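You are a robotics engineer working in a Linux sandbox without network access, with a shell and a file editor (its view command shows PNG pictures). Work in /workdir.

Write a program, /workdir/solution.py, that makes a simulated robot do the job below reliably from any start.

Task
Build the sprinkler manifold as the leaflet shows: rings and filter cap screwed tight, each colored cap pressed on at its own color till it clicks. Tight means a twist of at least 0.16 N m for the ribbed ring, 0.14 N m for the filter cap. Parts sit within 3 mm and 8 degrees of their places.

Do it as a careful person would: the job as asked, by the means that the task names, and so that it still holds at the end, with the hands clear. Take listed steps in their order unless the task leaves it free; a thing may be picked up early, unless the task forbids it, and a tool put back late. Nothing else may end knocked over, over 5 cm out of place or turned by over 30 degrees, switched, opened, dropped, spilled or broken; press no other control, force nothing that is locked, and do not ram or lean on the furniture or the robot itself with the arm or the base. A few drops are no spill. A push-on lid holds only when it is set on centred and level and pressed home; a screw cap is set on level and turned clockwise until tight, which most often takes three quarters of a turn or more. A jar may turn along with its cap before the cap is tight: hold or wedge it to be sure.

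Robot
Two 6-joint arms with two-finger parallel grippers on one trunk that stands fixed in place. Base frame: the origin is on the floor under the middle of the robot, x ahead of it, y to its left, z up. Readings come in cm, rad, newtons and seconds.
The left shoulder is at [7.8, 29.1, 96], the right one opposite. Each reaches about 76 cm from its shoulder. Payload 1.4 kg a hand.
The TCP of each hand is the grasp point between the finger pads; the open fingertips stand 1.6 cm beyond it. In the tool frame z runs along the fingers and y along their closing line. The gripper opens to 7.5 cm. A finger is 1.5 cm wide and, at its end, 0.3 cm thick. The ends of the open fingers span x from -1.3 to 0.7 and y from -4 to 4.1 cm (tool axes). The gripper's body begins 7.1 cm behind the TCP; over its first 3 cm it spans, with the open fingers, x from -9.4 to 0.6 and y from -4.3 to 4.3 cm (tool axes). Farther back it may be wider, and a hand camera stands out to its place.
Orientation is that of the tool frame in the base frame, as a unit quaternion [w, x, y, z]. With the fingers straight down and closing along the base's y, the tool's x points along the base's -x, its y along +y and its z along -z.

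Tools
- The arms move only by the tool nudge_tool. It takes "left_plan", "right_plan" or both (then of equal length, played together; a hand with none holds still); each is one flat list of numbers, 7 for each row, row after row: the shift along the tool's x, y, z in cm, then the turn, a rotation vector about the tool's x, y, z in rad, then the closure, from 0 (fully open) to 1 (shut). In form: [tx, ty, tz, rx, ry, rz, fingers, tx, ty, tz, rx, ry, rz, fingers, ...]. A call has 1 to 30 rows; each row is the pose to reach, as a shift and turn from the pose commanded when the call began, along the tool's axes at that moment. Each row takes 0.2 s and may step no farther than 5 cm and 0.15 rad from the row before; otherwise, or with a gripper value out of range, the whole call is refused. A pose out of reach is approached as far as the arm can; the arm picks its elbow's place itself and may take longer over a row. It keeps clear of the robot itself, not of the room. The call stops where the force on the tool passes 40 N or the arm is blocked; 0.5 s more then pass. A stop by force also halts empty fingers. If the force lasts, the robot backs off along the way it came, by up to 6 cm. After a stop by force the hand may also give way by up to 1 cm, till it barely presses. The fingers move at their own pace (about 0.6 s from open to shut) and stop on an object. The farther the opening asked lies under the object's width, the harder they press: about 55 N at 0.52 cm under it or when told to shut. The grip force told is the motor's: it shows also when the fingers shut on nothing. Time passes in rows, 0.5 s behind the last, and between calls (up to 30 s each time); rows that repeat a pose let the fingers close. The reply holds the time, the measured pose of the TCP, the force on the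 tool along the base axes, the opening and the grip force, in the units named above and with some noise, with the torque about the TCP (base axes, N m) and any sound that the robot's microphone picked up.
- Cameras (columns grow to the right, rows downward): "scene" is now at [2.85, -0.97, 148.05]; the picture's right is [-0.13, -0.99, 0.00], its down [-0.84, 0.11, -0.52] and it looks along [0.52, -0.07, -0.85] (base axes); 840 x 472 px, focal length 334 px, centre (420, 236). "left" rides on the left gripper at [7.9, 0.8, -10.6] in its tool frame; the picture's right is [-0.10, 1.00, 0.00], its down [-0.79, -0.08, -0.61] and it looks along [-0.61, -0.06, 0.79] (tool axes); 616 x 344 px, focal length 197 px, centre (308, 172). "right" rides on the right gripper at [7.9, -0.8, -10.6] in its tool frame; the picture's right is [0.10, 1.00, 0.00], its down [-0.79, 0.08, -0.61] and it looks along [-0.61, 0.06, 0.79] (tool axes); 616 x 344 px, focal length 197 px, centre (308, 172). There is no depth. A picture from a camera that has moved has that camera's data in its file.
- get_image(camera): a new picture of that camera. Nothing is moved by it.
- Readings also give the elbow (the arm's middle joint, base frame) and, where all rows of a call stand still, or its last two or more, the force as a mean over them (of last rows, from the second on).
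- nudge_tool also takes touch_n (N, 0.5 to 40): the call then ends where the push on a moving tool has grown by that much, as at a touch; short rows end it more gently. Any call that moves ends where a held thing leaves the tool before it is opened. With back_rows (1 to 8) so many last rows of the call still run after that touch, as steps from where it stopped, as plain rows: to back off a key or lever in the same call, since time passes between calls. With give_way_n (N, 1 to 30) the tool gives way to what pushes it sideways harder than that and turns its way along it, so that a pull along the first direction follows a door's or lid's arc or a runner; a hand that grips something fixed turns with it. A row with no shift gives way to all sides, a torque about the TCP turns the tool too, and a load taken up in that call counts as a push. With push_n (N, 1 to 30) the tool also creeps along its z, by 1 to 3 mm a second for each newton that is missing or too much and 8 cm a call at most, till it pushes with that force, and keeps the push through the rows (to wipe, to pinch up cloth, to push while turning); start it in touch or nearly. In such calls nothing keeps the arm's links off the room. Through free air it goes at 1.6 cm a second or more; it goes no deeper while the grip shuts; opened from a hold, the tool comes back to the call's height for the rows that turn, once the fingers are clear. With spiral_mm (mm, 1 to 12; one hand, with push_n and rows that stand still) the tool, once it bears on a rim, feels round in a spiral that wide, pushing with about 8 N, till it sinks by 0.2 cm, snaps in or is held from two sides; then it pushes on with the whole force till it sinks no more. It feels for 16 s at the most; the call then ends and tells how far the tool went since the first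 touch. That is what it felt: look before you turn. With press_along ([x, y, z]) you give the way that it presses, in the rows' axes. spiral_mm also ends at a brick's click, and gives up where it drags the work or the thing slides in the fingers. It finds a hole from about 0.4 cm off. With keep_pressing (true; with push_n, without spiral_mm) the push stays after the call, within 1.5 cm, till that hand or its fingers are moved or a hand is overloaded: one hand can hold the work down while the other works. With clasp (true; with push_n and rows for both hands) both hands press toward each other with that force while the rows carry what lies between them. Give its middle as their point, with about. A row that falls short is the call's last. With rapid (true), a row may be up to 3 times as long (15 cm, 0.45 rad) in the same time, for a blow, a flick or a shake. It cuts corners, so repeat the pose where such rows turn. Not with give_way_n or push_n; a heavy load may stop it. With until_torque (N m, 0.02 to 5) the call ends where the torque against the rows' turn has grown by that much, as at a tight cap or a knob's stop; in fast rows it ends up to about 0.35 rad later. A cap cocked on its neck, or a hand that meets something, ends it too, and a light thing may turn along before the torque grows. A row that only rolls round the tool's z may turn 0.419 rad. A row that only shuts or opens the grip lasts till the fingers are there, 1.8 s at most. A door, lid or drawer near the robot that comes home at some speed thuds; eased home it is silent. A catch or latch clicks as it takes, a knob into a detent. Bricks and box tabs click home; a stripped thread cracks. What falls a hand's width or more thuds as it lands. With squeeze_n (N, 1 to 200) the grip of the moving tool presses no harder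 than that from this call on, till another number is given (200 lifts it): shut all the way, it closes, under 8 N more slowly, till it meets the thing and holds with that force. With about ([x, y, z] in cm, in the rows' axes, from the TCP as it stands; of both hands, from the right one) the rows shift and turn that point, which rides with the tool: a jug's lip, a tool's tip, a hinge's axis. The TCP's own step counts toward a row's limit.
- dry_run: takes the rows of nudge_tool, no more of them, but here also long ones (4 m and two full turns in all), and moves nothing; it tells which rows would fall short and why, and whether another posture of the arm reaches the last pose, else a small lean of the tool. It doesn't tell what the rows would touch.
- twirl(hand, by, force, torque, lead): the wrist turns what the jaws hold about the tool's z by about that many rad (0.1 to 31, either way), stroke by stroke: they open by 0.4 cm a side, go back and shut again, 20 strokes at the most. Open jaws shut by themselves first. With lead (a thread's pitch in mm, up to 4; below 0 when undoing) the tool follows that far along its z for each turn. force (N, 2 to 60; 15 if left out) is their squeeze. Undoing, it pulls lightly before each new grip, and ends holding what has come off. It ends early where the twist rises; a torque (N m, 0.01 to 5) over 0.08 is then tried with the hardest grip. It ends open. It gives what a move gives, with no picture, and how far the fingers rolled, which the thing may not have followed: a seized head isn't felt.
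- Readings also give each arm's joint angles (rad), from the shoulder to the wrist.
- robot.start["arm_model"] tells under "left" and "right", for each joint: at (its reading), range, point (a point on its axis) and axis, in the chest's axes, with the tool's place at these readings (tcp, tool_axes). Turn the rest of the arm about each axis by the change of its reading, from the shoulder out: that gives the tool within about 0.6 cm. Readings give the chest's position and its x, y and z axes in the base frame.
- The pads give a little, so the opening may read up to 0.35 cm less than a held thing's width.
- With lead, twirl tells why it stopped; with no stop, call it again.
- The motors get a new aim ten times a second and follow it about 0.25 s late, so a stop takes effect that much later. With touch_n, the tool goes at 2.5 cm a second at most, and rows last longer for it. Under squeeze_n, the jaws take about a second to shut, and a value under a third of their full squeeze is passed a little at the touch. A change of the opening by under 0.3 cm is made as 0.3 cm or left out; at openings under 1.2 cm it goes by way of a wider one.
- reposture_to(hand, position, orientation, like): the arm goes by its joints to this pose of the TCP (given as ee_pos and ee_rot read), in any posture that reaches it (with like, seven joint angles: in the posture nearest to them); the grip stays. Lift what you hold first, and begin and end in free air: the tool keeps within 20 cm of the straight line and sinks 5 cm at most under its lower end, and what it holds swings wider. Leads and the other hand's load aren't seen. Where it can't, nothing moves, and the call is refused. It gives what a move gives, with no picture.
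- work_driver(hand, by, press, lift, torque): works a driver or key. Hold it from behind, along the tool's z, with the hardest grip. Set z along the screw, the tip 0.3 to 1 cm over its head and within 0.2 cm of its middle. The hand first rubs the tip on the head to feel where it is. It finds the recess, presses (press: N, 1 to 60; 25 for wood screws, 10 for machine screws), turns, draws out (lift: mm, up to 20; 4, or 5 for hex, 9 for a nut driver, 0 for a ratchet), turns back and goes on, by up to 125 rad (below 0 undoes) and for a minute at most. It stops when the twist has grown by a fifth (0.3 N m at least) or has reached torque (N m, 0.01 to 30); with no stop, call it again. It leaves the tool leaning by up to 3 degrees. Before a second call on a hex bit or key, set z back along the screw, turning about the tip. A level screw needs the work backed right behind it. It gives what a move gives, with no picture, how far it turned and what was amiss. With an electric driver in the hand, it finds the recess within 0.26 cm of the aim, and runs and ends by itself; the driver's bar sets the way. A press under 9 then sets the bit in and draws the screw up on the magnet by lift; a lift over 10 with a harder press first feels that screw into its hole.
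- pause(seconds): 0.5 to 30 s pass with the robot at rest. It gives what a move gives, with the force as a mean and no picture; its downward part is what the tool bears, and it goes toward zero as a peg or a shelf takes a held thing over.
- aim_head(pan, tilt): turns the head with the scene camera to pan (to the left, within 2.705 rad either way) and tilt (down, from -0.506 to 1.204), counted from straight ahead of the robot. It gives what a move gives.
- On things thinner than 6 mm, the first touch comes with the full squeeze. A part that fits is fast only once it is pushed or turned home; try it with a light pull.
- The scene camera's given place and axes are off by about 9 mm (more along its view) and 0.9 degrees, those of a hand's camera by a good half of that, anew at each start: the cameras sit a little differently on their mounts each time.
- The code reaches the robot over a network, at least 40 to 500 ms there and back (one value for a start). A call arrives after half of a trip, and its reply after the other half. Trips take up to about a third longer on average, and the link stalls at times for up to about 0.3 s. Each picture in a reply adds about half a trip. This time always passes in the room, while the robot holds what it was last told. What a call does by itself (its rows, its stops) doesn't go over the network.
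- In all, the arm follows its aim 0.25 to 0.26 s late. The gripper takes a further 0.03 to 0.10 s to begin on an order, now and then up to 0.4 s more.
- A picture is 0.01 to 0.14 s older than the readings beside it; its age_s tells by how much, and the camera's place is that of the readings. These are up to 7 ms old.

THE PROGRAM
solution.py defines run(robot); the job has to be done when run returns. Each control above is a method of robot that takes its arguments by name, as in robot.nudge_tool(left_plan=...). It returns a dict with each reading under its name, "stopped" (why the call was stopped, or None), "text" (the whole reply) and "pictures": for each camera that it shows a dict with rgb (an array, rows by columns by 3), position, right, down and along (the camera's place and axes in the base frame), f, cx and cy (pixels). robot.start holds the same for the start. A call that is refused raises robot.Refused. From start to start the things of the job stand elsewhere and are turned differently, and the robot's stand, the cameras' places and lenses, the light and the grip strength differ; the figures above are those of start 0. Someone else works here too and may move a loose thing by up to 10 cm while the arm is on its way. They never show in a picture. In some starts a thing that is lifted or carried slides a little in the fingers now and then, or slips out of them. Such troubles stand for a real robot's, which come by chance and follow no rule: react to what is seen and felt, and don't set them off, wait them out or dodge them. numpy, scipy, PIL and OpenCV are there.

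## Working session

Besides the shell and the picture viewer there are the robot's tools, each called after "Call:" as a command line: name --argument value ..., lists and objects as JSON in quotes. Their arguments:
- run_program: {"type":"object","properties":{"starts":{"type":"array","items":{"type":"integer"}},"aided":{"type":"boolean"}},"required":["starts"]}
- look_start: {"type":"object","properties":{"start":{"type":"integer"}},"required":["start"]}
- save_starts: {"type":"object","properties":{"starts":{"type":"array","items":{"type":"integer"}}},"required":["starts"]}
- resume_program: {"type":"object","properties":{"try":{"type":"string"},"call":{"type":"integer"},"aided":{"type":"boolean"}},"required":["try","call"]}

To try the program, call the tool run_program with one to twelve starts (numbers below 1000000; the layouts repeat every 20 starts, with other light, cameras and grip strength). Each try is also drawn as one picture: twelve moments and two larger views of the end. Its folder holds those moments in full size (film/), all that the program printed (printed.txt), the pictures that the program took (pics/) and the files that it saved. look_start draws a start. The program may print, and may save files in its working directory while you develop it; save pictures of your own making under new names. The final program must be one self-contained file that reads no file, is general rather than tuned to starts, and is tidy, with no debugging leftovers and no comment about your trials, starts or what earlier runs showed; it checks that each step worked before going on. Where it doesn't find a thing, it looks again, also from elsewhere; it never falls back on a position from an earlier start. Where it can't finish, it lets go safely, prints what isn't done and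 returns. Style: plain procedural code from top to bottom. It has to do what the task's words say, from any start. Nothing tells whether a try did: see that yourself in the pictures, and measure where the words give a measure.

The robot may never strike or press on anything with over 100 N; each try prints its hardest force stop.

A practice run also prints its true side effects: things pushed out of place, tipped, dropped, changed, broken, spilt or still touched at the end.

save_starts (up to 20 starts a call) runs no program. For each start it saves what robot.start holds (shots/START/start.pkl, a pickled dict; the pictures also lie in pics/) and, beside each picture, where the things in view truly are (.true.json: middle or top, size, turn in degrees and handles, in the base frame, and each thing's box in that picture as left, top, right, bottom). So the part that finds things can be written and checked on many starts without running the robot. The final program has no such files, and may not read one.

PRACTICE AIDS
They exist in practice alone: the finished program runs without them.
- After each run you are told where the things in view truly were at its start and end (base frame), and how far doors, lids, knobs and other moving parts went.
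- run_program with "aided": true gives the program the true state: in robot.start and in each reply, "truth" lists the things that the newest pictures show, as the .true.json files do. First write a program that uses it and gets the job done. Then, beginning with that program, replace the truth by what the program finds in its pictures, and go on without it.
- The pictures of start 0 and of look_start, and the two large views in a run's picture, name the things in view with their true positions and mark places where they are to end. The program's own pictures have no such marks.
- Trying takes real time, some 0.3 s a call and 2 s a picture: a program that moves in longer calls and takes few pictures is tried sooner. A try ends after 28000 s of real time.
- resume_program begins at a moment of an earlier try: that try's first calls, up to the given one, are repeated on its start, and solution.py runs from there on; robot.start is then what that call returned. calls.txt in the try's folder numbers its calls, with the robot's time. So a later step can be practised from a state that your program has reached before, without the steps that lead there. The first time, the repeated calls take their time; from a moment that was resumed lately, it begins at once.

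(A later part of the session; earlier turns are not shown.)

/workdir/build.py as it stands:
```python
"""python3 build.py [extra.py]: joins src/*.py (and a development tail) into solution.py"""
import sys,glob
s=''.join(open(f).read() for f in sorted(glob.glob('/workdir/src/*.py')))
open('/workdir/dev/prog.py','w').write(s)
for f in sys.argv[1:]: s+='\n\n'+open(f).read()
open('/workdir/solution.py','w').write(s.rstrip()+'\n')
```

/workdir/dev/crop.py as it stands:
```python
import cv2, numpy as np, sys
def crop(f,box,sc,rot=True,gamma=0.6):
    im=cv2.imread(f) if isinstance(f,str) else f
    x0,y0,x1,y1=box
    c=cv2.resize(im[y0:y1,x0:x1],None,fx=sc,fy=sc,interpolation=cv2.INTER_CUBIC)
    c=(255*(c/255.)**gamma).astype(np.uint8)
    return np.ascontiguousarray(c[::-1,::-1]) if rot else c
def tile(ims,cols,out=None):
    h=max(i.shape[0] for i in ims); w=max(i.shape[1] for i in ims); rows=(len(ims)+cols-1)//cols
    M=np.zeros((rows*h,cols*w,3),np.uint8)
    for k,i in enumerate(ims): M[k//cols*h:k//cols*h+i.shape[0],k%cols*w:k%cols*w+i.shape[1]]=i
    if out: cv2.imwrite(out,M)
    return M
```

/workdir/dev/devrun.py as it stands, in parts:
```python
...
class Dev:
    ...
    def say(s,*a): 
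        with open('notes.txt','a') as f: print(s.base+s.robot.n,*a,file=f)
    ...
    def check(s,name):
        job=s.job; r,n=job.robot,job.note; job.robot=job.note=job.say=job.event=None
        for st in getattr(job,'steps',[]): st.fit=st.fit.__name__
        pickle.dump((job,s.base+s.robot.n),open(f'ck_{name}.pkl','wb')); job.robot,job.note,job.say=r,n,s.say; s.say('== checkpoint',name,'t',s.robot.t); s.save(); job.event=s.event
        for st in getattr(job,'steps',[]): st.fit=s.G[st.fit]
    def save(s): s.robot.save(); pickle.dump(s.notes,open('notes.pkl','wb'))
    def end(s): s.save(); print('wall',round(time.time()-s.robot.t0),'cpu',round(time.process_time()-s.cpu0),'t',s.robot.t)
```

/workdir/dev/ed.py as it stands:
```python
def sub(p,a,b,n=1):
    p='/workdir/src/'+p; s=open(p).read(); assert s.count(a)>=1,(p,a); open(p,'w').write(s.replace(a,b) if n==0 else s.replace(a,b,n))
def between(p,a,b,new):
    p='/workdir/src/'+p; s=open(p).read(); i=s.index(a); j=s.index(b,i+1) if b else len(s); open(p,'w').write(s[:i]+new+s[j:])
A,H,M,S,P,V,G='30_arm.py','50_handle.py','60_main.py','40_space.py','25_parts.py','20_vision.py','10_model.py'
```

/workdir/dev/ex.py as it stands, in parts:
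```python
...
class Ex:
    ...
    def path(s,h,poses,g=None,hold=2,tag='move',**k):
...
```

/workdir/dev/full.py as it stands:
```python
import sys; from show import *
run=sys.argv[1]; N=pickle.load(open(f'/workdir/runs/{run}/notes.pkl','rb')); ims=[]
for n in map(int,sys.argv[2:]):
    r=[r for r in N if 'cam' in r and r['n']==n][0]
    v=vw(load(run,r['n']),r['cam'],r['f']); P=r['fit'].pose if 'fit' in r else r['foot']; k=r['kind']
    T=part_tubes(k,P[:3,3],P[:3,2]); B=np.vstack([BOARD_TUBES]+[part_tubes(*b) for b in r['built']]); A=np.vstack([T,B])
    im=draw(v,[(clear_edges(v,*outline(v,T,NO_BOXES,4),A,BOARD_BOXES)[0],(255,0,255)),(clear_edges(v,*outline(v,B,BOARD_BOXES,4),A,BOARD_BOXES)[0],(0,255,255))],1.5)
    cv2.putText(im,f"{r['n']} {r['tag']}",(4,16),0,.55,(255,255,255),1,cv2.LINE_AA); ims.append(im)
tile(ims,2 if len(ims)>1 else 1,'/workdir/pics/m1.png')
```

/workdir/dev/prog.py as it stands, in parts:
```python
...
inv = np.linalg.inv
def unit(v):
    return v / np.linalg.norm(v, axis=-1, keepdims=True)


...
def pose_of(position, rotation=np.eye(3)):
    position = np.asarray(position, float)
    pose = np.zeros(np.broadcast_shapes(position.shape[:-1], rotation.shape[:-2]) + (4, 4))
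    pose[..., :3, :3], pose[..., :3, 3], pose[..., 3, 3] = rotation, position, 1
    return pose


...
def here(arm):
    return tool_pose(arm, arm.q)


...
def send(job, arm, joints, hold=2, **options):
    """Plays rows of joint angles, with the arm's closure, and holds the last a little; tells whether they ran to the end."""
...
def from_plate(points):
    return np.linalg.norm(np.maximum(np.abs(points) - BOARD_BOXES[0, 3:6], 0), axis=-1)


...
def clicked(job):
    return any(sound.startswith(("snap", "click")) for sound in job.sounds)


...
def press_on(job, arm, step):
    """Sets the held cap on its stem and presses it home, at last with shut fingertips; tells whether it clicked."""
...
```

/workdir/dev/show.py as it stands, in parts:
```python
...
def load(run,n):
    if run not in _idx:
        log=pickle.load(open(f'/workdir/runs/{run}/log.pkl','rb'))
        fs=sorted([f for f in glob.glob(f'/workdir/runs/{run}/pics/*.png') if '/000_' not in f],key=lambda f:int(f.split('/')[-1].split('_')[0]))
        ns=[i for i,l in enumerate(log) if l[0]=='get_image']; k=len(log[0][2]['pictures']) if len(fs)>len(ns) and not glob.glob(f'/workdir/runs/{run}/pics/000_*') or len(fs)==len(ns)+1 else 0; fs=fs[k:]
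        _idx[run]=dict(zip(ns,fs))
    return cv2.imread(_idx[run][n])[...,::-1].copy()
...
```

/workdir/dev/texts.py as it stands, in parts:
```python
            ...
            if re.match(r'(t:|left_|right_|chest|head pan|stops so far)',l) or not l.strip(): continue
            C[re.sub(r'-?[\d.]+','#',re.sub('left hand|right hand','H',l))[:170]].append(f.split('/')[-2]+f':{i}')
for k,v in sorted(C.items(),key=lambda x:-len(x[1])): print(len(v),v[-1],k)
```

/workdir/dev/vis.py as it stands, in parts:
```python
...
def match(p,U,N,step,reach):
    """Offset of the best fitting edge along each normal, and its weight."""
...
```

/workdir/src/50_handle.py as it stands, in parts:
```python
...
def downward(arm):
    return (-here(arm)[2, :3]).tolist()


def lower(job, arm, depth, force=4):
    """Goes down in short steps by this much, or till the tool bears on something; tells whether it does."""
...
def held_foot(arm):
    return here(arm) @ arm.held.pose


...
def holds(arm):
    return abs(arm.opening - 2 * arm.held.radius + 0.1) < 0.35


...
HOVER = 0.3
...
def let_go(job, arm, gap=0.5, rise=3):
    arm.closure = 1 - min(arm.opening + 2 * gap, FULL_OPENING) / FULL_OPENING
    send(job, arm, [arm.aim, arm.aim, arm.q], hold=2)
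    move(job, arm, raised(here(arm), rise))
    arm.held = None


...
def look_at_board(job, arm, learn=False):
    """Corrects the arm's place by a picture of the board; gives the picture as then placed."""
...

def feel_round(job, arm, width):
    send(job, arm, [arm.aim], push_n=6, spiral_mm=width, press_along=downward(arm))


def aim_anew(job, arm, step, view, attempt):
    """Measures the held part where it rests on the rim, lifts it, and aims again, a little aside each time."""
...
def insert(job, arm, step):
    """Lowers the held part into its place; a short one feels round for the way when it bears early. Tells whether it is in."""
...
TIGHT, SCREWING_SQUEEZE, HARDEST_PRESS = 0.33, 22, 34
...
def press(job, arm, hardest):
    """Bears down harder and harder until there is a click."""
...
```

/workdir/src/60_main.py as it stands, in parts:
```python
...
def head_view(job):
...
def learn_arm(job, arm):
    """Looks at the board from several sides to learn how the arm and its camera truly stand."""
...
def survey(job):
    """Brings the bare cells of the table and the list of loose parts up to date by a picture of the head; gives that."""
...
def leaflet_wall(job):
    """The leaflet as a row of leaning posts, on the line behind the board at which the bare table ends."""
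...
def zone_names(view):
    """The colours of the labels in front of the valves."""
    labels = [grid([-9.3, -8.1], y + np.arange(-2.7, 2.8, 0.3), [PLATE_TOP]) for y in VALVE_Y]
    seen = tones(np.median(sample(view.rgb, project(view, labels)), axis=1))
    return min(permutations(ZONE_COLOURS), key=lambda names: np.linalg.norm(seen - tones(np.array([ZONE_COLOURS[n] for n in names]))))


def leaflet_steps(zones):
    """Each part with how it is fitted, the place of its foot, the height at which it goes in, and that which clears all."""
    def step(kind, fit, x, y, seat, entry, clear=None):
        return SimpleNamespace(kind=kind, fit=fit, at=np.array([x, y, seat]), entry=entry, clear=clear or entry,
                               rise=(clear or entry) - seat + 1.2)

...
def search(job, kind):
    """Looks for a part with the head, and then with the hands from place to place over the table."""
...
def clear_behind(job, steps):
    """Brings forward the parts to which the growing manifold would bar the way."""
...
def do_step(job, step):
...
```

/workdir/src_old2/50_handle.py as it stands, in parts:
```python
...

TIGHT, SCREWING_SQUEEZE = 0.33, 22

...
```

View /workdir/dev/s505.png

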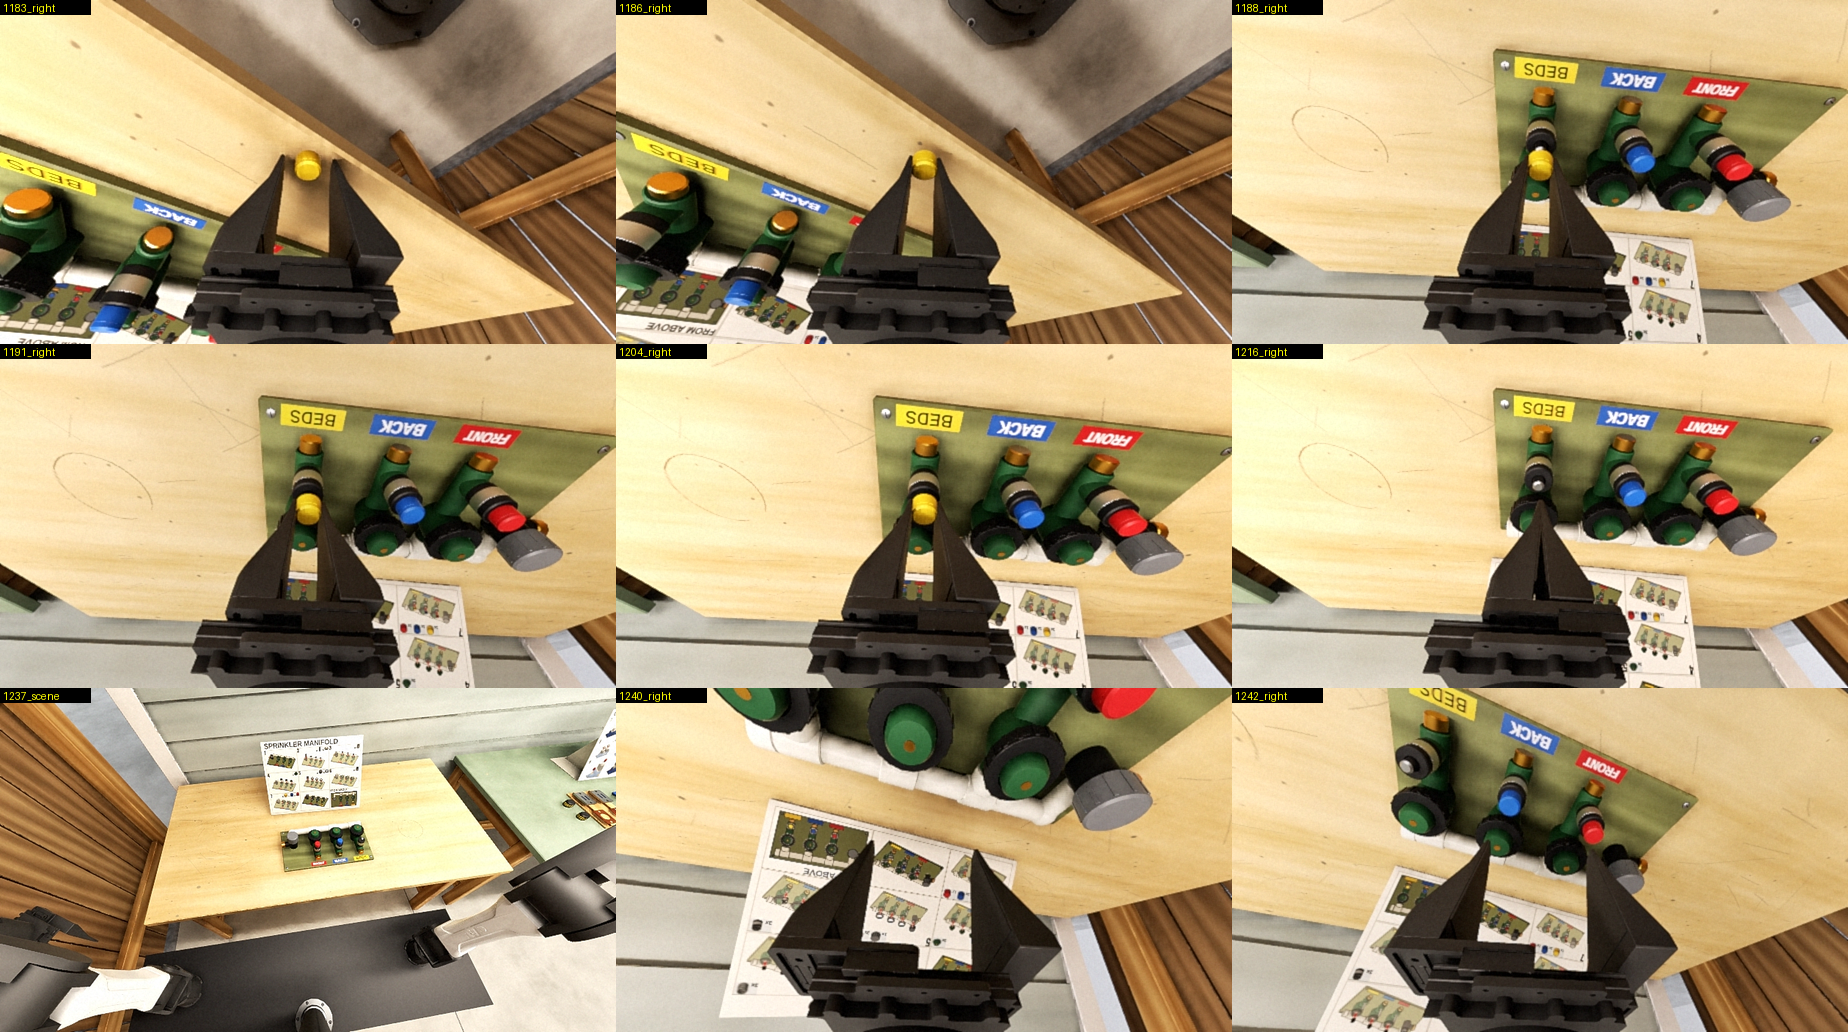

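```bash
cd /workdir && python3 - <<'E'
from PIL import Image, ImageDraw
import json
d='/workdir/runs/057_start505/pics/'
rows=[['1132_right','1135_right','1138_right','1140_right','1143_right','1157_right'],['1181_right','1183_right','1186_right','1188_right','1191_right','1204_right']]
W=300
sheet=Image.new('RGB',(W*6,W*2))
for r,names in enumerate(rows):
  for k,n in enumerate(names):
    im=Image.open(d+n+'.png').convert('RGB').crop((268,115,348,195)).resize((W,W),Image.BICUBIC)
    dr=ImageDraw.Draw(im); dr.rectangle((0,0,90,14),fill=0); dr.text((3,2),n,fill=(255,255,0))
    sheet.paste(im,(k*W,r*W))
    j=json.load(open(d+n+'.json')); print(n,j['position'],j['along'])
sheet.save('/workdir/dev/s505b.png')
j=json.load(open(d+'1216_right.json')); print(j['position'])
E
```

```text
1132_right [26.64, -26.03, 87.06] [0.7348, 0.0848, -0.673]
1135_right [26.58, -25.99, 85.12] [0.7355, 0.085, -0.6722]
1138_right [26.65, -25.91, 87.01] [0.7348, 0.0868, -0.6727]
1140_right [38.29, -20.73, 94.95] [0.7184, 0.1745, -0.6734]
1143_right [38.08, -20.71, 94.14] [0.7162, 0.1755, -0.6756]
1157_right [38.15, -20.6, 92.92] [0.7227, 0.1768, -0.6681]
1181_right [23.56, -16.25, 85.66] [0.5878, 0.3924, -0.7075]
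1183_right [23.51, -16.45, 85.53] [0.5869, 0.3912, -0.7089]
1186_right [23.5, -16.36, 87.39] [0.586, 0.3915, -0.7096]
1188_right [38.47, -27.67, 95.54] [0.6998, 0.03, -0.7137]
1191_right [38.32, -27.63, 94.73] [0.7037, 0.0296, -0.71]
1204_right [38.28, -27.69, 94.01] [0.707, 0.0297, -0.7067]
[38.37, -27.46, 96.79]
```

View /workdir/dev/s505b.png

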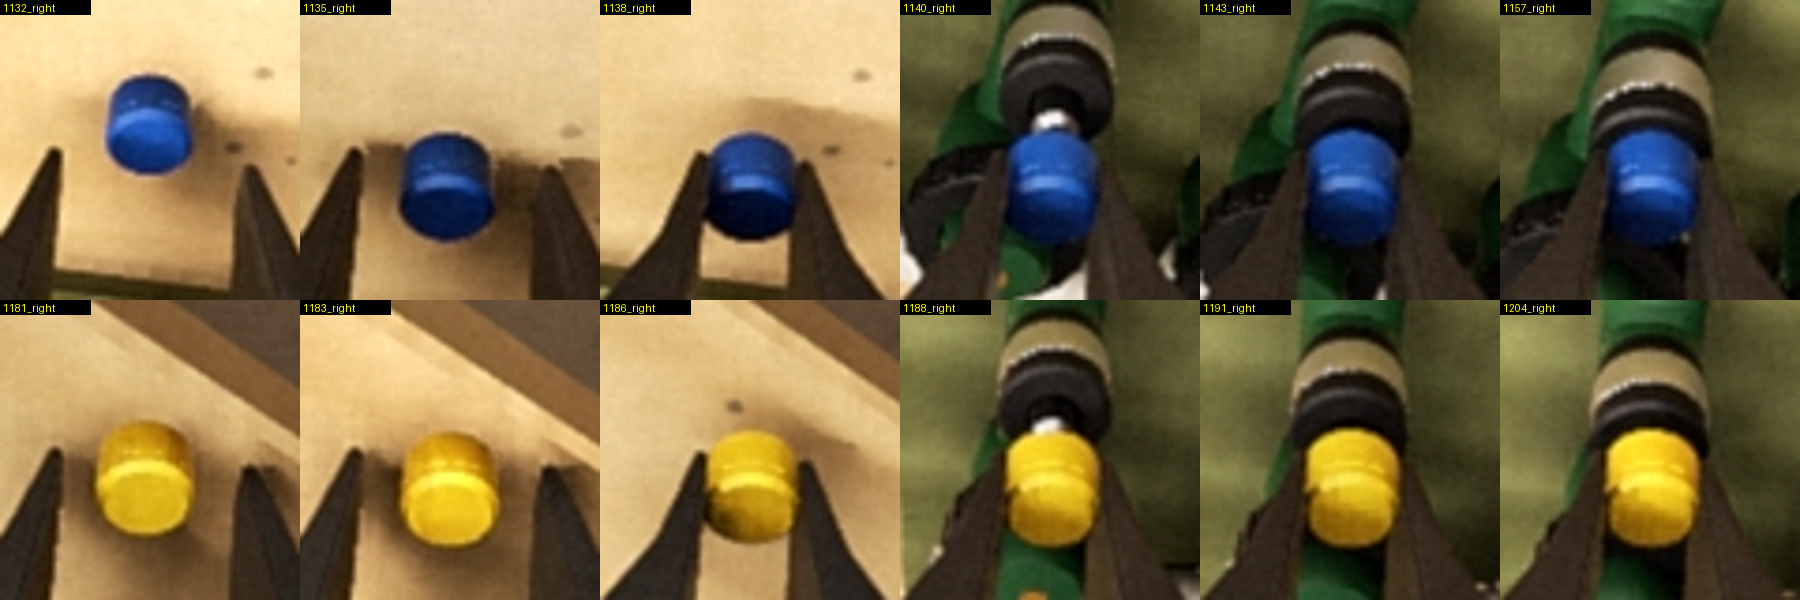

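```bash
cd /workdir && grep -n "def press_on" -B14 -A22 src/50_handle.py | cut -c1-150; grep -n "def insert" -A28 src/50_handle.py | cut -c1-150; ls runs | grep -E "^05[12]" | tr '\n' ' '; cat exp/one.py; sed -n 1,60p exp/full.py | cut -c1-160
```

```text
548-
549-def clicked(job):
550-    return any(sound.startswith(("snap", "click")) for sound in job.sounds)
551-
552-
553-def press(job, arm, hardest):
554-    """Bears down harder and harder until there is a click."""
555-    for _ in range(16):
556-        if clicked(job) or arm.force[2] > hardest or not move(job, arm, raised(aimed(arm), -0.15)):
557-            break
558-        job.say("press", here(arm)[:3, 3], arm.force.round(), job.sounds)
559-    move(job, arm, here(arm))
560-
561-
562:def press_on(job, arm, step):
563-    """Sets the held cap on its stem and presses it home, at last with shut fingertips; tells whether it clicked."""
564-    job.sounds = []
565-    if not insert(job, arm, step):
566-        return False
567-    press(job, arm, 22)
568-    let_go(job, arm)
569-    if not clicked(job):
570-        set_jaws(job, arm, 0, hold=4)
571-        over = pose_of(step.at + (HEIGHT[step.kind] + 0.7) * UP, here(arm)[:3, :3]) @ pose_of([0, 0, -FINGER[0, 0]])
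572-        look_at_board(job, arm)
573-        settle(job, arm, over, 0.08)
574-        press(job, arm, HARDEST_PRESS)
575-        move(job, arm, raised(here(arm), 3))
576-    return clicked(job)
577-
578-
415:def insert(job, arm, step):
416-    """Lowers the held part into its place; a short one feels round for the way when it bears early. Tells whether it is in."""
417-    if not hover(job, arm, step, step.entry + HOVER):
418-        return False
419-    inside, short = max((step.at[2] + step.entry) / 2 + 0.05, step.entry - 1.5), HEIGHT[step.kind] < 4
420-    for attempt in range(3 if short else 14):
421-        job.note("above", arm, at=step.at)
422-        bears = lower(job, arm, HOVER + 0.8, 5 if short else 3.5) and held_foot(arm)[2, 3] > (inside if short else step.entry - 0.4)
423-        if bears and short:
424-            feel_round(job, arm, 4 + attempt)
425-        if step.at[2] + 1.2 < held_foot(arm)[2, 3] < step.entry - 0.35:
426-            move(job, arm, raised(aimed(arm), step.at[2] + 0.5 - held_foot(arm)[2, 3]), step=0.5, touch_n=14)
427-        if arm.force[2] < 5 and (short or not bears):
428-            lower(job, arm, max(held_foot(arm)[2, 3] - step.at[2], 0) + 0.7, 5)
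429-        view = look_at_board(job, arm)
430-        job.note("seen", arm, view, step.kind, at=step.at)
431-        if not holds(arm):
432-            break
433-        if held_foot(arm)[2, 3] < inside and np.linalg.norm(held_foot(arm)[:2, 3] - step.at[:2]) < 1:
434-            return True
435-        aim_anew(job, arm, step, view, attempt)
436-    return False
437-
438-
439-def put_in(job, arm, step):
440-    if not insert(job, arm, step):
441-        return False
442-    let_go(job, arm, 0.25)
443-    return True
051_start400 051_start401 051_start402 051_start403 051_start404 051_start405 051_start406 051_start407 051_start408 051_start409 051_start410 051_start411 052_start412 052_start413 052_start414 052_start415 052_start416 052_start417 052_start418 052_start419 052_start420 052_start421 052_start422 052_start429 import sys; sys.path.insert(0,'/workdir/dev')
from devrun import Dev
import os,re
CKS={412:('052_start412/ck_9',1,None),416:('052_start416/ck_2',2,None),417:('052_start417/ck_16',1,'coil'),414:('052_start414/ck_13',1,None),418:('052_start418/ck_13',1,None)}
def run(robot):
    ck,N,trouble=CKS[int(re.search(r'start(\d+)',os.getcwd()).group(1))]
    dev=Dev(robot,globals()); job=dev.start(ck)
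    try:
        if trouble:
            r=job.robot.pause(seconds=0.5); job.troubled.add(trouble)
            for arm in job.arms.values(): take_reading(arm,r); arm.held=None; arm.trim=np.zeros(6); renew_aim(job,arm)
            survey(job)
        for k in range(N):
            dev.check(20-len(job.steps))
            if not do_step(job, job.steps[0]): break
            job.steps.pop(0)
        dev.say('end',len(job.steps))
    finally: dev.end()
import sys; sys.path.insert(0,'/workdir/dev')
from devrun import Dev
CK=None
def run(robot):
    dev=Dev(robot,globals()); job=dev.start(CK)
    try:
        if not CK:
            job.steps = leaflet_steps(zone_names(survey(job)))
            job.walls = leaflet_wall(job); job.first_places=np.array([np.zeros(3)] + [part.at for part in job.loose]); dev.say([s.kind for s in job.steps[-3:]],
            for arm in job.arms.values(): learn_arm(job, arm)
            clear_behind(job, job.steps)
        steps=job.steps
        while steps:
            dev.check(20-len(steps))
            if not do_step(job, steps[0]): break
            steps.pop(0)
        v=head_view(job); dev.say('end',len(steps))
        print("Not done: " + ", ".join(step.kind for step in steps) if steps else "The manifold is built.")
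    finally: dev.end()
```

```bash
cd /workdir && grep -n -i "cap" runs/051_start400/notes.txt | grep -v filter | tail -30 | cut -c1-220; awk '{t=$2-p; p=$2; if ($4=="reposture_to") print $1,$2,$4}' runs/057_start502/calls.txt | tr '\n' ';'
```

```text
4:5 ['red cap', 'blue cap', 'yellow cap'] [ 22. -24.] [27. 18.]
323:969 take red cap right [-18. -11.   0.] 0.15
324:971 table red cap [-18.12 -10.84  -0.11] d [-0.06 -0.06 -0.11] [-0. -0. -0.] 60 1.0
325:979 touch red cap -0.22 [-2. -0. 11.] 0.02 0.15
326:981 table red cap [-18.03 -10.88   0.  ] d [ 0.08 -0.04  0.  ] [-0. -0. -0.] 83 1.0
327:984 table red cap [-18.07 -10.92  -0.01] d [-0.03 -0.05 -0.01] [-0. -0. -0.] 68 0.8
328:987 held red cap [-18.04 -10.98   1.99] d [-0.02 -0.    0.06] [ 0.  -0.1 -0. ] 36 1.0
330:989 held red cap [-4.39  4.1   9.81] d [-0.06 -0.04  0.01] [ 0.  -0.1 -0. ] 25 0.68
338:1013 placed red cap [-4.41  4.29  7.85] d [-0.01 -0.02 -0.  ] [ 0.  0. -0.] 64 0.91
341:1013 take blue cap right [-12.   -20.75   0.  ] 0.1
342:1015 table blue cap [-11.95 -20.59  -0.05] d [ 0.05 -0.08 -0.05] [ 0. -0.  0.] 58 1.0
343:1023 touch blue cap -0.17 [-0. -0.  5.] 0.01 0.1
344:1028 table blue cap [-11.84 -20.57  -0.02] d [ 0.09  0.02 -0.02] [ 0. -0.  0.] 79 0.98
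345:1033 table blue cap [-11.86 -20.59  -0.03] d [ 0.02 -0.02 -0.03] [ 0. -0. -0.] 78 0.89
346:1036 held blue cap [-11.87 -20.83   1.83] d [-0.02 -0.   -0.01] [-0.   0.1  0. ] 39 1.0
348:1038 held blue cap [-4.37 -4.63  9.92] d [-0.03 -0.   -0.04] [ 0.  -0.1 -0. ] 21 0.58
358:1064 placed blue cap [-4.39 -4.41  7.85] d [ 0.01 -0.02  0.  ] [ 0.  0. -0.] 59 0.92
361:1064 take yellow cap right [-14.98  -1.64   0.  ] 0.1
362:1066 table yellow cap [-14.92  -1.62   0.04] d [0.06 0.03 0.04] [-0. -0.  0.] 38 0.73
363:1075 touch yellow cap -0.23 [-1.  0. 11.] 0.04 0.1
364:1080 table yellow cap [-14.85  -1.58  -0.02] d [-0.01 -0.01 -0.02] [-0. -0.  0.] 51 0.7
365:1084 table yellow cap [-14.83  -1.71  -0.05] d [ 0.02 -0.13 -0.05] [-0.  0. -0.] 56 0.67
366:1087 held yellow cap [-14.82  -2.05   1.86] d [0.07 0.03 0.04] [-0.   0.1 -0. ] 25 0.66
368:1089 held yellow cap [ -4.54 -13.37   9.63] d [-0.02 -0.04  0.05] [-0.   0.1  0. ] 26 0.79
372:1103 held yellow cap [ -4.59 -13.17   8.69] d [-0.09  0.02  0.06] [0.  0.1 0. ] 30 1.0
381:1128 placed yellow cap [ -4.41 -13.1    7.86] d [-0.01 -0.01  0.01] [ 0.  0. -0.] 69 1.0
2 4.9 reposture_to;4 9.5 reposture_to;393 679.9 reposture_to;678 1188.0 reposture_to;769 1378.4 reposture_to;819 1461.7 reposture_to;867 1585.7 reposture_to;912 1646.5 reposture_to;934 1685.5 reposture_to;977 1802.9 reposture_to;1053 1922.2 reposture_to;
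```

```bash
cd /workdir/dev && python3 - <<'E' 2>&1 | cut -c1-230 | head -90
from show import *
import glob,re,os
for d in sorted(glob.glob('/workdir/runs/05[12]_start*')):
    log=pickle.load(open(d+'/log.pkl','rb')); notes=open(d+'/notes.txt').read().split('\n')
    starts=[(int(l.split()[0]),l.split()[2]) for l in notes if re.match(r'\d+ take (red|blue|yellow) cap',l)]
    for a,c in starts:
        # find click
        out=[];last_img=None;spir=''
        for i in range(a,min(a+90,len(log))):
            name,k,r=log[i]
            t=r['text'] if 'text' in r else ''
            h='right'
            if name=='nudge_tool':
                h='left' if 'left_plan' in k else 'right'
                if 'spiral_mm' in k: spir+=' SPIRAL:'+t.split('\n')[-1][:70]
            hd=t.partition('heard:')[2]
            if 'snap' in hd or 'click' in hd:
                F=[round(log[j][2][h+'_ft_force'][2]) for j in range(i-5,i+1) if log[j][0]=='nudge_tool']
                print(d[-3:],c,i-a,'F',F,'open',r.get(h+'_opening'),spir)
                break
        else: print(d[-3:],c,'no click',spir)
E
```

```text
400 red 40 F [4, 7, 9, 10, 9] open 1.76 
400 blue 47 F [10, 9, 12, 15, 16, 16] open 1.76 
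400 yellow 60 F [7, 9, 12, 13, 15] open 1.79  SPIRAL:head pan, tilt: [-0.054, 1.009]
401 red 45 F [8, 9, 10, 13, 14, 14] open 1.74 
401 blue 42 F [10, 11, 12, 13, 15] open 1.74 
401 yellow 49 F [3, 5, 8, 9, 9] open 1.78 
402 red 45 F [11, 12, 12, 13, 17, 16] open 1.74 
402 blue 43 F [9, 10, 12, 13, 16, 17] open 1.74  SPIRAL:stopped in row 3 (right hand): it sank and bears again, or is held fro
402 yellow 43 F [7, 8, 9, 12, 12] open 1.74 
403 red 42 F [6, 8, 9, 14, 14] open 1.77 
403 blue 52 F [7, 7, 10, 10, 13, 15] open 1.74  SPIRAL:stopped in row 3 (right hand): it sank and bears again, or is held fro
403 yellow 58 F [6, 8, 13, 12, 12] open 1.74  SPIRAL:head pan, tilt: [-0.291, 1.059]
404 red 44 F [8, 11, 12, 13, 15, 16] open 1.76 
404 blue 58 F [8, 10, 12, 13, 13] open 1.75  SPIRAL:head pan, tilt: [-0.572, 0.876]
404 yellow 51 F [8, 9, 11, 12, 13, 15] open 1.76  SPIRAL:head pan, tilt: [-0.572, 0.876]
405 red 41 F [4, 8, 11, 11, 12] open 1.78 
405 blue 42 F [6, 6, 10, 11, 14] open 1.75 
405 yellow 44 F [8, 10, 12, 13, 15, 17] open 1.76  SPIRAL:stopped in row 3 (right hand): it sank and bears again, or is held fro
406 red 43 F [10, 12, 14, 17, 18, 21] open 1.76 
406 blue 40 F [4, 5, 6, 9, 10] open 1.76  SPIRAL:stopped in row 3 (right hand): it sank and bears again, or is held fro
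406 yellow 39 F [6, 6, 10, 14, 12] open 1.79 
407 red 45 F [12, 14, 15, 16, 18, 20] open 1.73 
407 blue no click  SPIRAL:head pan, tilt: [-0.469, 1.201]
407 blue no click 
407 blue no click 
407 blue 83 F [4, 8, 10, 11, 12] open 1.73 
407 blue 45 F [4, 8, 10, 11, 12] open 1.73 
407 yellow 38 F [6, 8, 10, 12, 12] open 1.79 
408 red 42 F [7, 6, 10, 12, 12] open 1.79 
408 blue 40 F [4, 6, 7, 9, 12] open 1.75 
408 yellow 48 F [8, 8, 10, 11, 12, 16] open 1.79  SPIRAL:stopped in row 3 (right hand): it sank and bears again, or is held fro
409 red 48 F [13, 14, 16, 16, 16, 18] open 1.74  SPIRAL:stopped in row 3 (right hand): it sank and bears again, or is held fro
409 blue 43 F [7, 11, 13, 15, 14] open 1.74 
409 yellow 42 F [10, 11, 12, 12, 13, 14] open 1.74 
410 red 41 F [7, 6, 6, 9, 10] open 1.74 
410 blue 38 F [10, 12, 12, 15, 16, 19] open 1.74  SPIRAL:stopped in row 3 (right hand): it sank and bears again, or is held fro
410 yellow 37 F [9, 10, 12, 12, 17, 16] open 1.79 
411 red 42 F [10, 13, 16, 17, 20, 21] open 1.79 
411 blue 37 F [3, 4, 7, 10, 12, 12] open 1.77  SPIRAL:stopped in row 3 (right hand): it sank and bears again, or is held fro
411 yellow 35 F [2, 5, 8, 10, 12] open 1.75 
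413 red 46 F [10, 14, 15, 18, 18, 20] open 1.74 
413 blue 62 F [12, 12, 15, 14, 16, 18] open 1.79 
413 yellow 56 F [10, 12, 14, 16, 19, 20] open 1.79  SPIRAL:stopped in row 3 (right hand): it sank and bears again, or is held fro
414 red 77 F [7, 6, 9, 13, 14, 14] open 1.8  SPIRAL:stopped in row 3 (right hand): it sank and bears again, or is held fro
414 red 49 F [7, 6, 9, 13, 14, 14] open 1.8  SPIRAL:stopped in row 3 (right hand): it sank and bears again, or is held fro
414 blue 36 F [5, 5, 10, 14, 14, 16] open 1.76  SPIRAL:stopped in row 3 (right hand): it sank and bears again, or is held fro
414 yellow 37 F [7, 10, 12, 14, 16] open 1.76 
418 red 41 F [8, 9, 13, 16, 16, 15] open 1.76 
418 blue 44 F [8, 10, 10, 12, 14, 16] open 1.76  SPIRAL:stopped in row 3 (right hand): it sank and bears again, or is held fro
418 yellow 38 F [4, 6, 6, 8, 10, 11] open 1.74  SPIRAL:stopped in row 3 (right hand): it sank and bears again, or is held fro
419 red 37 F [11, 14, 15, 16, 19, 20] open 1.79 
419 blue 43 F [13, 14, 16, 16, 18, 20] open 1.76 
419 yellow 39 F [10, 10, 14, 14, 17, 17] open 1.74 
420 red 42 F [10, 10, 12, 14, 15, 15] open 1.72  SPIRAL:stopped in row 3 (right hand): it sank and bears again, or is held fro
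420 blue 44 F [6, 10, 13, 14, 16, 14] open 1.76  SPIRAL:stopped in row 3 (right hand): it sank and bears again, or is held fro
420 yellow 37 F [11, 12, 14, 14, 16] open 1.76 
421 red 39 F [8, 10, 9, 11, 12] open 1.76 
421 blue 40 F [3, 7, 9, 11, 11, 11] open 1.76  SPIRAL:stopped in row 3 (right hand): it sank and bears again, or is held fro
421 yellow 36 F [12, 14, 16, 18, 17] open 1.8 
422 red 47 F [15, 16, 18, 18, 20, 20] open 1.76 
422 blue 39 F [5, 7, 9, 9, 10] open 1.76 
422 yellow 45 F [11, 11, 14, 16, 18, 19] open 1.76 
429 red 40 F [6, 8, 8, 11, 10] open 1.75 
429 blue 43 F [10, 12, 14, 16, 18, 16] open 1.72 
429 yellow 43 F [5, 6, 8, 12, 11] open 1.75 
```

```bash
cd /workdir/dev && python3 - <<'E' 2>&1 | cut -c1-330 | head -60
from show import *
import glob,re,os,collections
kinds=collections.Counter(); n=0; top=[]
for d in sorted(glob.glob('/workdir/runs/0[2-5]*_start*')):
    if not (os.path.exists(d+'/log.pkl') and os.path.exists(d+'/notes.txt')): continue
    notes=open(d+'/notes.txt').read().split('\n')
    pr=[int(l.split()[0]) for l in notes if re.match(r'\d+ press ',l)]
    if not pr: continue
    try: log=pickle.load(open(d+'/log.pkl','rb'))
    except Exception as e: continue
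    for i,(name,k,r) in enumerate(log):
        if name=='nudge_tool':
            h='left' if 'left_plan' in k else 'right'
            if 'spiral_mm' in k and 1.6<r[h+'_opening']<1.9 and i>pr[0]-60:
                kinds[re.sub(r'-?[\d.]+','#',str(r['stopped']))[:200]]+=1
            hd=r['text'].partition('heard:')[2]
            if 'snap' in hd or 'click' in hd:
                n+=1; top.append(round(r[h+'_ft_force'][2]))
                if r[h+'_opening']<1: print('fingertips',d,i,[(round(log[j][2][h+'_ft_force'][2]),log[j][2][h+'_opening']) for j in range(i-26,i+1) if log[j][0]=='nudge_tool'])
print(n,sorted(top)[-12:])
for k,v in kinds.items(): print(v,k)
E
cd /workdir; grep -n "def renew_aim" -A9 src/30_arm.py | cut -c1-150; grep -n "job.sounds" src/*.py | cut -c1-150; ls runs/052_start413/ck_* ; grep "== checkpoint" runs/052_start413/notes.txt | tail -4; cat dev/devrun.py | head -80 | cut -c1-170
```

```text
126 [20, 20, 20, 20, 20, 20, 20, 20, 21, 21, 21, 22]
7 None
23 stopped in row # (right hand): it sank and bears again, or is held from two sides; the commanded pose is now the measured one
132:def renew_aim(job, arm):
133-    """Commands the present pose outright, since a stop or a steady push leaves the commanded one unknown."""
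134-    pose, arm.aim, arm.aim_known = arm.origin @ forward(arm.q), arm.q, False
135-    with suppress(job.robot.Refused):
136-        take_reading(arm, job.robot.reposture_to(hand=arm.name, position=pose[:3, 3].tolist(), like=arm.joint_readings,
137-                                                 orientation=np.roll(Rotation.from_matrix(pose[:3, :3]).as_quat(), 1).tolist()))
138-        arm.aim_known = True
139-    job.say("renew", arm.aim_known, (forward(arm.q) - forward(arm.aim))[:3, 3])
140-
141-
src/30_arm.py:121:    job.sounds += reply["text"].partition("heard:")[2].split()
src/30_arm.py:181:    job.sounds += reply["text"].partition("heard:")[2].split()
src/50_handle.py:550:    return any(sound.startswith(("snap", "click")) for sound in job.sounds)
src/50_handle.py:558:        job.say("press", here(arm)[:3, 3], arm.force.round(), job.sounds)
src/50_handle.py:564:    job.sounds = []
runs/052_start413/ck_0.pkl
runs/052_start413/ck_1.pkl
runs/052_start413/ck_10.pkl
runs/052_start413/ck_11.pkl
runs/052_start413/ck_12.pkl
runs/052_start413/ck_13.pkl
runs/052_start413/ck_14.pkl
runs/052_start413/ck_15.pkl
runs/052_start413/ck_16.pkl
runs/052_start413/ck_17.pkl
runs/052_start413/ck_18.pkl
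runs/052_start413/ck_19.pkl
runs/052_start413/ck_2.pkl
runs/052_start413/ck_3.pkl
runs/052_start413/ck_4.pkl
runs/052_start413/ck_5.pkl
runs/052_start413/ck_6.pkl
runs/052_start413/ck_7.pkl
runs/052_start413/ck_8.pkl
runs/052_start413/ck_9.pkl
844 == checkpoint 16 t 1569.3
898 == checkpoint 17 t 1654.8
948 == checkpoint 18 t 1726.7
1014 == checkpoint 19 t 1817.5
"""Development only: notes, checkpoints."""
import sys,pickle,time,os,numpy as np
from harness import Logged
np.set_printoptions(precision=2,suppress=True,linewidth=200)
class Dev:
    def __init__(s,robot,G):
        s.robot=Logged(robot); s.G=G; s.notes=[]; s.base=0; s.cpu0=time.process_time()
    def start(s,ck=None):
        G=s.G
        if ck:
            job,s.base=pickle.load(open(f'/workdir/runs/{ck}.pkl','rb')); job.robot=s.robot
        else: job=G['begin'](s.robot)
        job.note=s.note; job.say=s.say; job.event=s.event; s.job=job
        for st in getattr(job,'steps',[]): st.fit=G[st.fit]
        return job
    def event(s,rep,short):
        h=' '.join(l for l in rep['text'].split('head pan')[-1].split('\n')[1:] if not l.startswith('stops so far'))[:200]
        if short or h or (rep['stopped'] and 'torque grew' not in rep['stopped']): s.say('!!',short and 'short',rep['stopped'],repr(h))
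    def say(s,*a): 
        with open('notes.txt','a') as f: print(s.base+s.robot.n,*a,file=f)
    def note(s,tag,arm,view=None,kind=None,fit=None,at=None):
        G=s.G; d=dict(tag=tag,n=s.robot.n,arm=arm.name,tool=G['here'](arm),opening=arm.opening,mount=arm.mount,kind=kind,force=arm.force,built=[(b.kind,b.at) for b in s.j
        if arm.held: d['foot']=G['held_foot'](arm); d['kind']=arm.held.kind
        if view is not None: d.update(cam=G['pose_of'](view.C,view.R),f=view.f,n=max(i for i,l in enumerate(s.robot.log) if l[0]=='get_image'))
        if fit is not None: d['fit']=fit; o+=[kind,fit.pose[:3,3],'d',fit.motion[:3],np.degrees(fit.motion[3:]).round(1),fit.count,round(fit.share,2)]
        elif arm.held: o+=[d['foot'][:3,3]-(0 if at is None else at*[1,1,0]),'F',arm.force.round(0),'tilt',round(float(np.arccos(min(1,-d['tool'][2,2]))),2)]
        T=s.robot.truth; T=T['things'] if isinstance(T,dict) else T
        if T and view is not None and d['kind']:
            p=fit.pose if fit is not None else d['foot']; c=[(G['placed'](s.job.room,np.array(t['centre'])),t) for t in T if d['kind'].split()[0] in t['name'].split() and
            if c:
                q,t=min(c,key=lambda x:np.linalg.norm(x[0][:2]-p[:2,3])); d['truth']=t; o+=['T',t['centre'][:2],round(t['foot_top_z'][0]-74,1),t['tilt']]
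        s.notes.append(d); s.say(*o)
    def check(s,name):
        job=s.job; r,n=job.robot,job.note; job.robot=job.note=job.say=job.event=None
        for st in getattr(job,'steps',[]): st.fit=st.fit.__name__
        pickle.dump((job,s.base+s.robot.n),open(f'ck_{name}.pkl','wb')); job.robot,job.note,job.say=r,n,s.say; s.say('== checkpoint',name,'t',s.robot.t); s.save(); job.ev
        for st in getattr(job,'steps',[]): st.fit=s.G[st.fit]
    def save(s): s.robot.save(); pickle.dump(s.notes,open('notes.pkl','wb'))
    def end(s): s.save(); print('wall',round(time.time()-s.robot.t0),'cpu',round(time.process_time()-s.cpu0),'t',s.robot.t)
```

```bash
cd /workdir/dev && cp -r ../src ../keep/src_056 && python3 - <<'E'
from ed import *
between(H,"def press_on(job, arm, step):","\n\n# ---------------------------------------------------------------- getting to know" if False else "    return clicked(job)\n","@@@") if False else None
s=open(H).read() if isinstance(H,str) and H.endswith('.py') else None
print(H, s is not None)
E
cat ed.py; grep -n "HARDEST_PRESS" ../src/*.py | cut -c1-140
```

```text
def sub(p,a,b,n=1):
    p='/workdir/src/'+p; s=open(p).read(); assert s.count(a)>=1,(p,a); open(p,'w').write(s.replace(a,b) if n==0 else s.replace(a,b,n))
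def between(p,a,b,new):
    p='/workdir/src/'+p; s=open(p).read(); i=s.index(a); j=s.index(b,i+1) if b else len(s); open(p,'w').write(s[:i]+new+s[j:])
A,H,M,S,P,V,G='30_arm.py','50_handle.py','60_main.py','40_space.py','25_parts.py','20_vision.py','10_model.py'
../src/50_handle.py:448:TIGHT, SCREWING_SQUEEZE, HARDEST_PRESS = 0.33, 22, 34
../src/50_handle.py:574:        press(job, arm, HARDEST_PRESS)Traceback (most recent call last):
  File "<stdin>", line 3, in <module>
FileNotFoundError: [Errno 2] No such file or directory: '50_handle.py'
```

View /workdir/dev/retries_057_0.png

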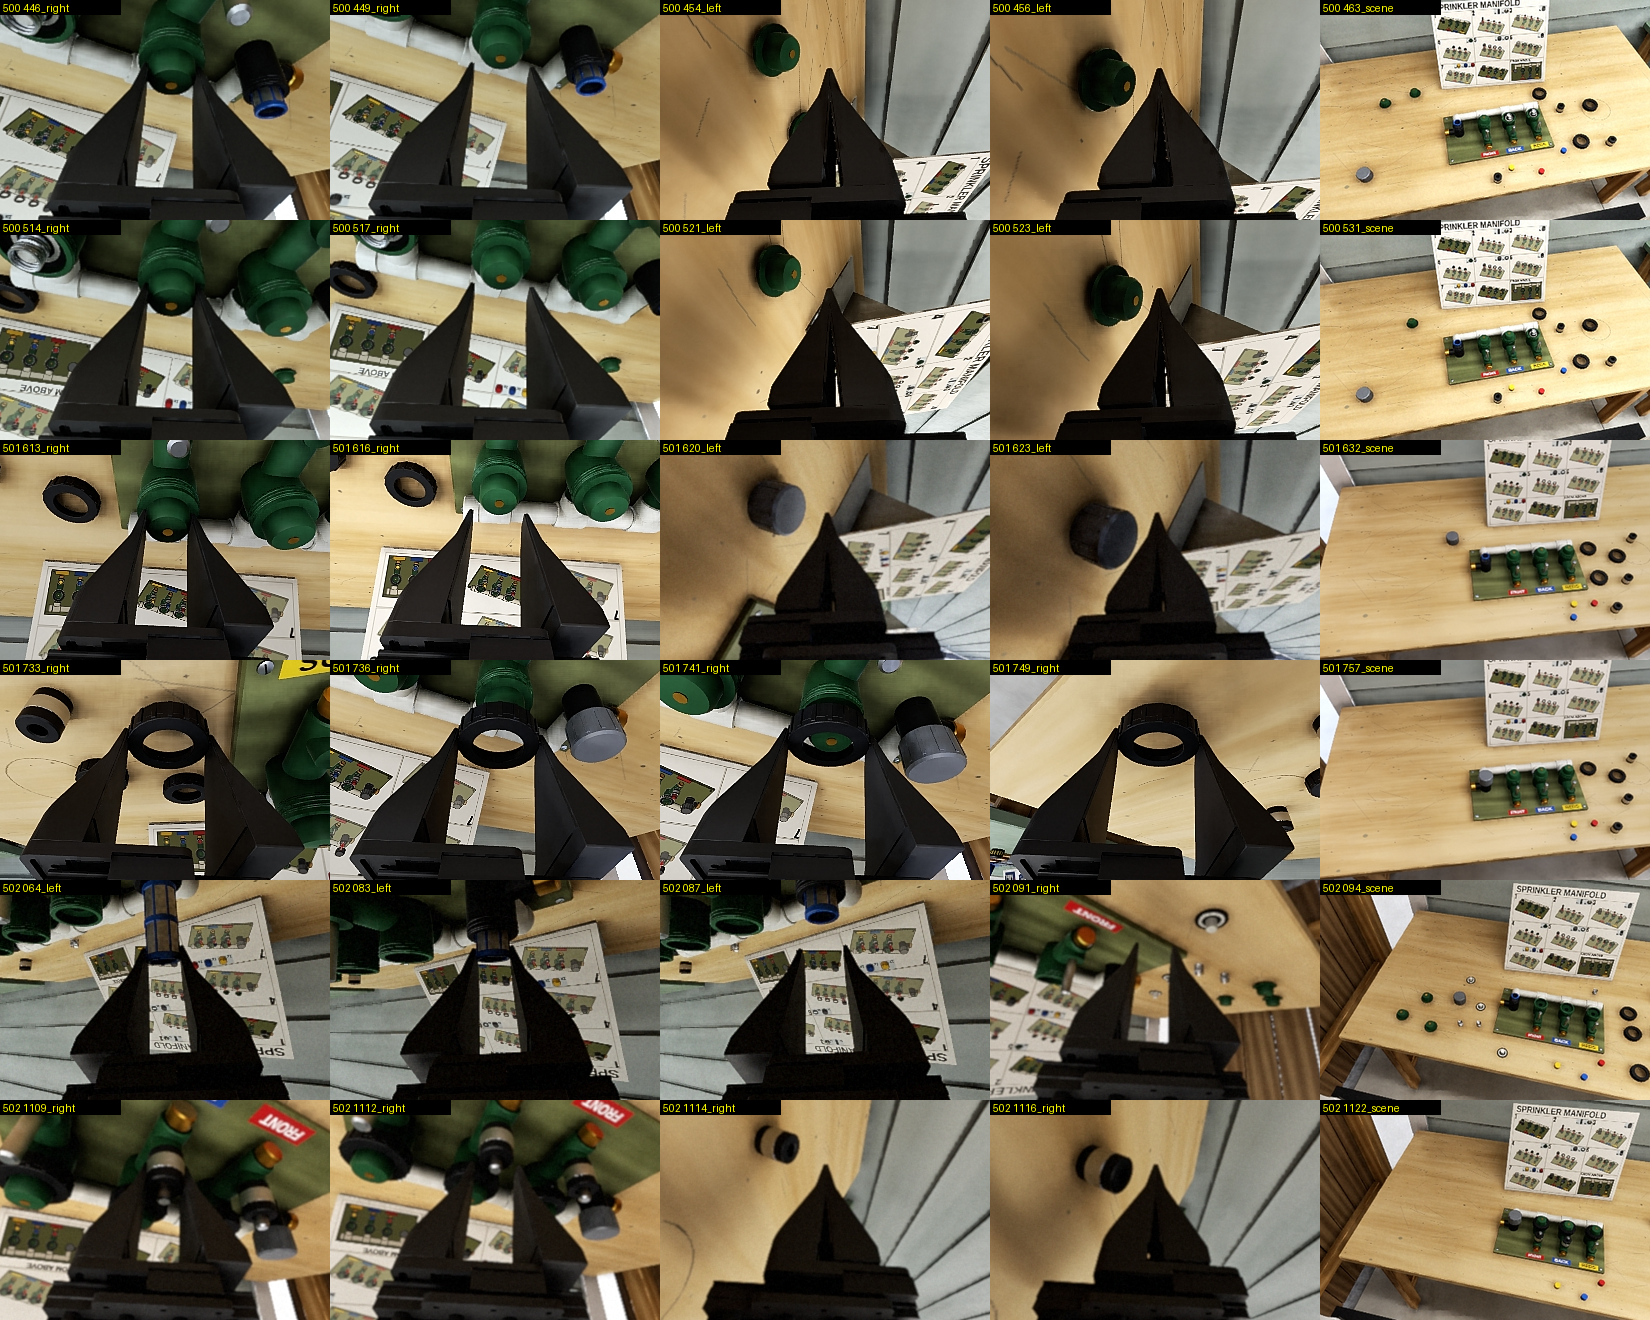

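```bash
cd /workdir/dev && python3 - <<'E'
from ed import *
sub(H,"TIGHT, SCREWING_SQUEEZE, HARDEST_PRESS = 0.33, 22, 34","TIGHT, SCREWING_SQUEEZE = 0.33, 22")
between(H,"def press_on(job, arm, step):",None,'''def press_on(job, arm, step):
    """Sets the held cap on its stem and presses it home; lets go only after the click, and tells whether that came."""
    job.sounds = []
    if not insert(job, arm, step):
        return False
    for attempt, hardest in enumerate((24, 29, 34)):
        if clicked(job) or feel_round(job, arm, 4 + attempt):
            press(job, arm, hardest)
        if clicked(job):
            let_go(job, arm)
            return True
        view = look_at_board(job, arm)
        if not holds(arm):
            break
        aim_anew(job, arm, step, view, attempt)
        lower(job, arm, HOVER + 1.4, 5)
    return False


''')
sub(H,'''def feel_round(job, arm, width):
    send(job, arm, [arm.aim], push_n=6, spiral_mm=width, press_along=downward(arm))
''','''def feel_round(job, arm, width):
    """Feels for the way in with the held part; tells whether it sank or is held from the sides."""
    send(job, arm, [arm.aim], push_n=6, spiral_mm=width, press_along=downward(arm))
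    return arm.stopped
''') if 'job.say' not in open('/workdir/src/'+H).read().split('def feel_round')[1].split('def ')[0] else print('has say')
E
cd /workdir; grep -n "def feel_round" -A7 src/50_handle.py | cut -c1-150; diff keep/src_056/50_handle.py src/50_handle.py | tail -12; head -3 src/60_main.py
cat > exp/caps.py <<'E'
import sys; sys.path.insert(0,'/workdir/dev')
from devrun import Dev
import os,re
FULL=(502,)
def run(robot):
    start=int(re.search(r'start(\d+)',os.getcwd()).group(1))
    dev=Dev(robot,globals()); job=dev.start(None)
    try:
        job.steps = leaflet_steps(zone_names(survey(job)))
        job.walls = leaflet_wall(job); job.first_places=np.array([np.zeros(3)] + [part.at for part in job.loose])
        for arm in job.arms.values(): learn_arm(job, arm)
        if start in FULL: clear_behind(job, job.steps)
        else:
            job.steps=job.steps[-3:]
            plain=measure_held; errs={'red cap':0,'blue cap':0.55,'yellow cap':0.8 if start%2 else -0.4}
            def wrong(job,arm,view):
                ok=plain(job,arm,view); foot=held_foot(arm)
                if foot[2,3]>9.2 and errs.get(arm.held.kind) and from_plate(foot[:3,3]*[1,1,0])==0:
                    arm.held.pose=inv(here(arm))@pose_of(errs.pop(arm.held.kind)*unit(foot[:3,3]-view.C))@foot; dev.say('WRONG')
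                return ok
            globals()['measure_held']=wrong
        steps=job.steps
        while steps:
            dev.check(20-len(steps))
            if not do_step(job, steps[0]): break
            steps.pop(0)
        v=head_view(job); dev.say('end',len(steps))
        print("Not done: " + ", ".join(step.kind for step in steps) if steps else "done")
    finally: dev.end()
E
python3 build.py exp/caps.py
```

```text
392:def feel_round(job, arm, width):
393-    """Feels for the way in with the held part; tells whether it sank or is held from the sides."""
394-    send(job, arm, [arm.aim], push_n=6, spiral_mm=width, press_along=downward(arm))
395-    return arm.stopped
396-
397-
398-def aim_anew(job, arm, step, view, attempt):
399-    """Measures the held part where it rests on the rim, lifts it, and aims again, a little aside each time."""
>     for attempt, hardest in enumerate((24, 29, 34)):
>         if clicked(job) or feel_round(job, arm, 4 + attempt):
>             press(job, arm, hardest)
>         if clicked(job):
>             let_go(job, arm)
>             return True
>         view = look_at_board(job, arm)
>         if not holds(arm):
>             break
>         aim_anew(job, arm, step, view, attempt)
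>         lower(job, arm, HOVER + 1.4, 5)
>     return False
# ---------------------------------------------------------------- getting to know the place

def begin(robot):
```

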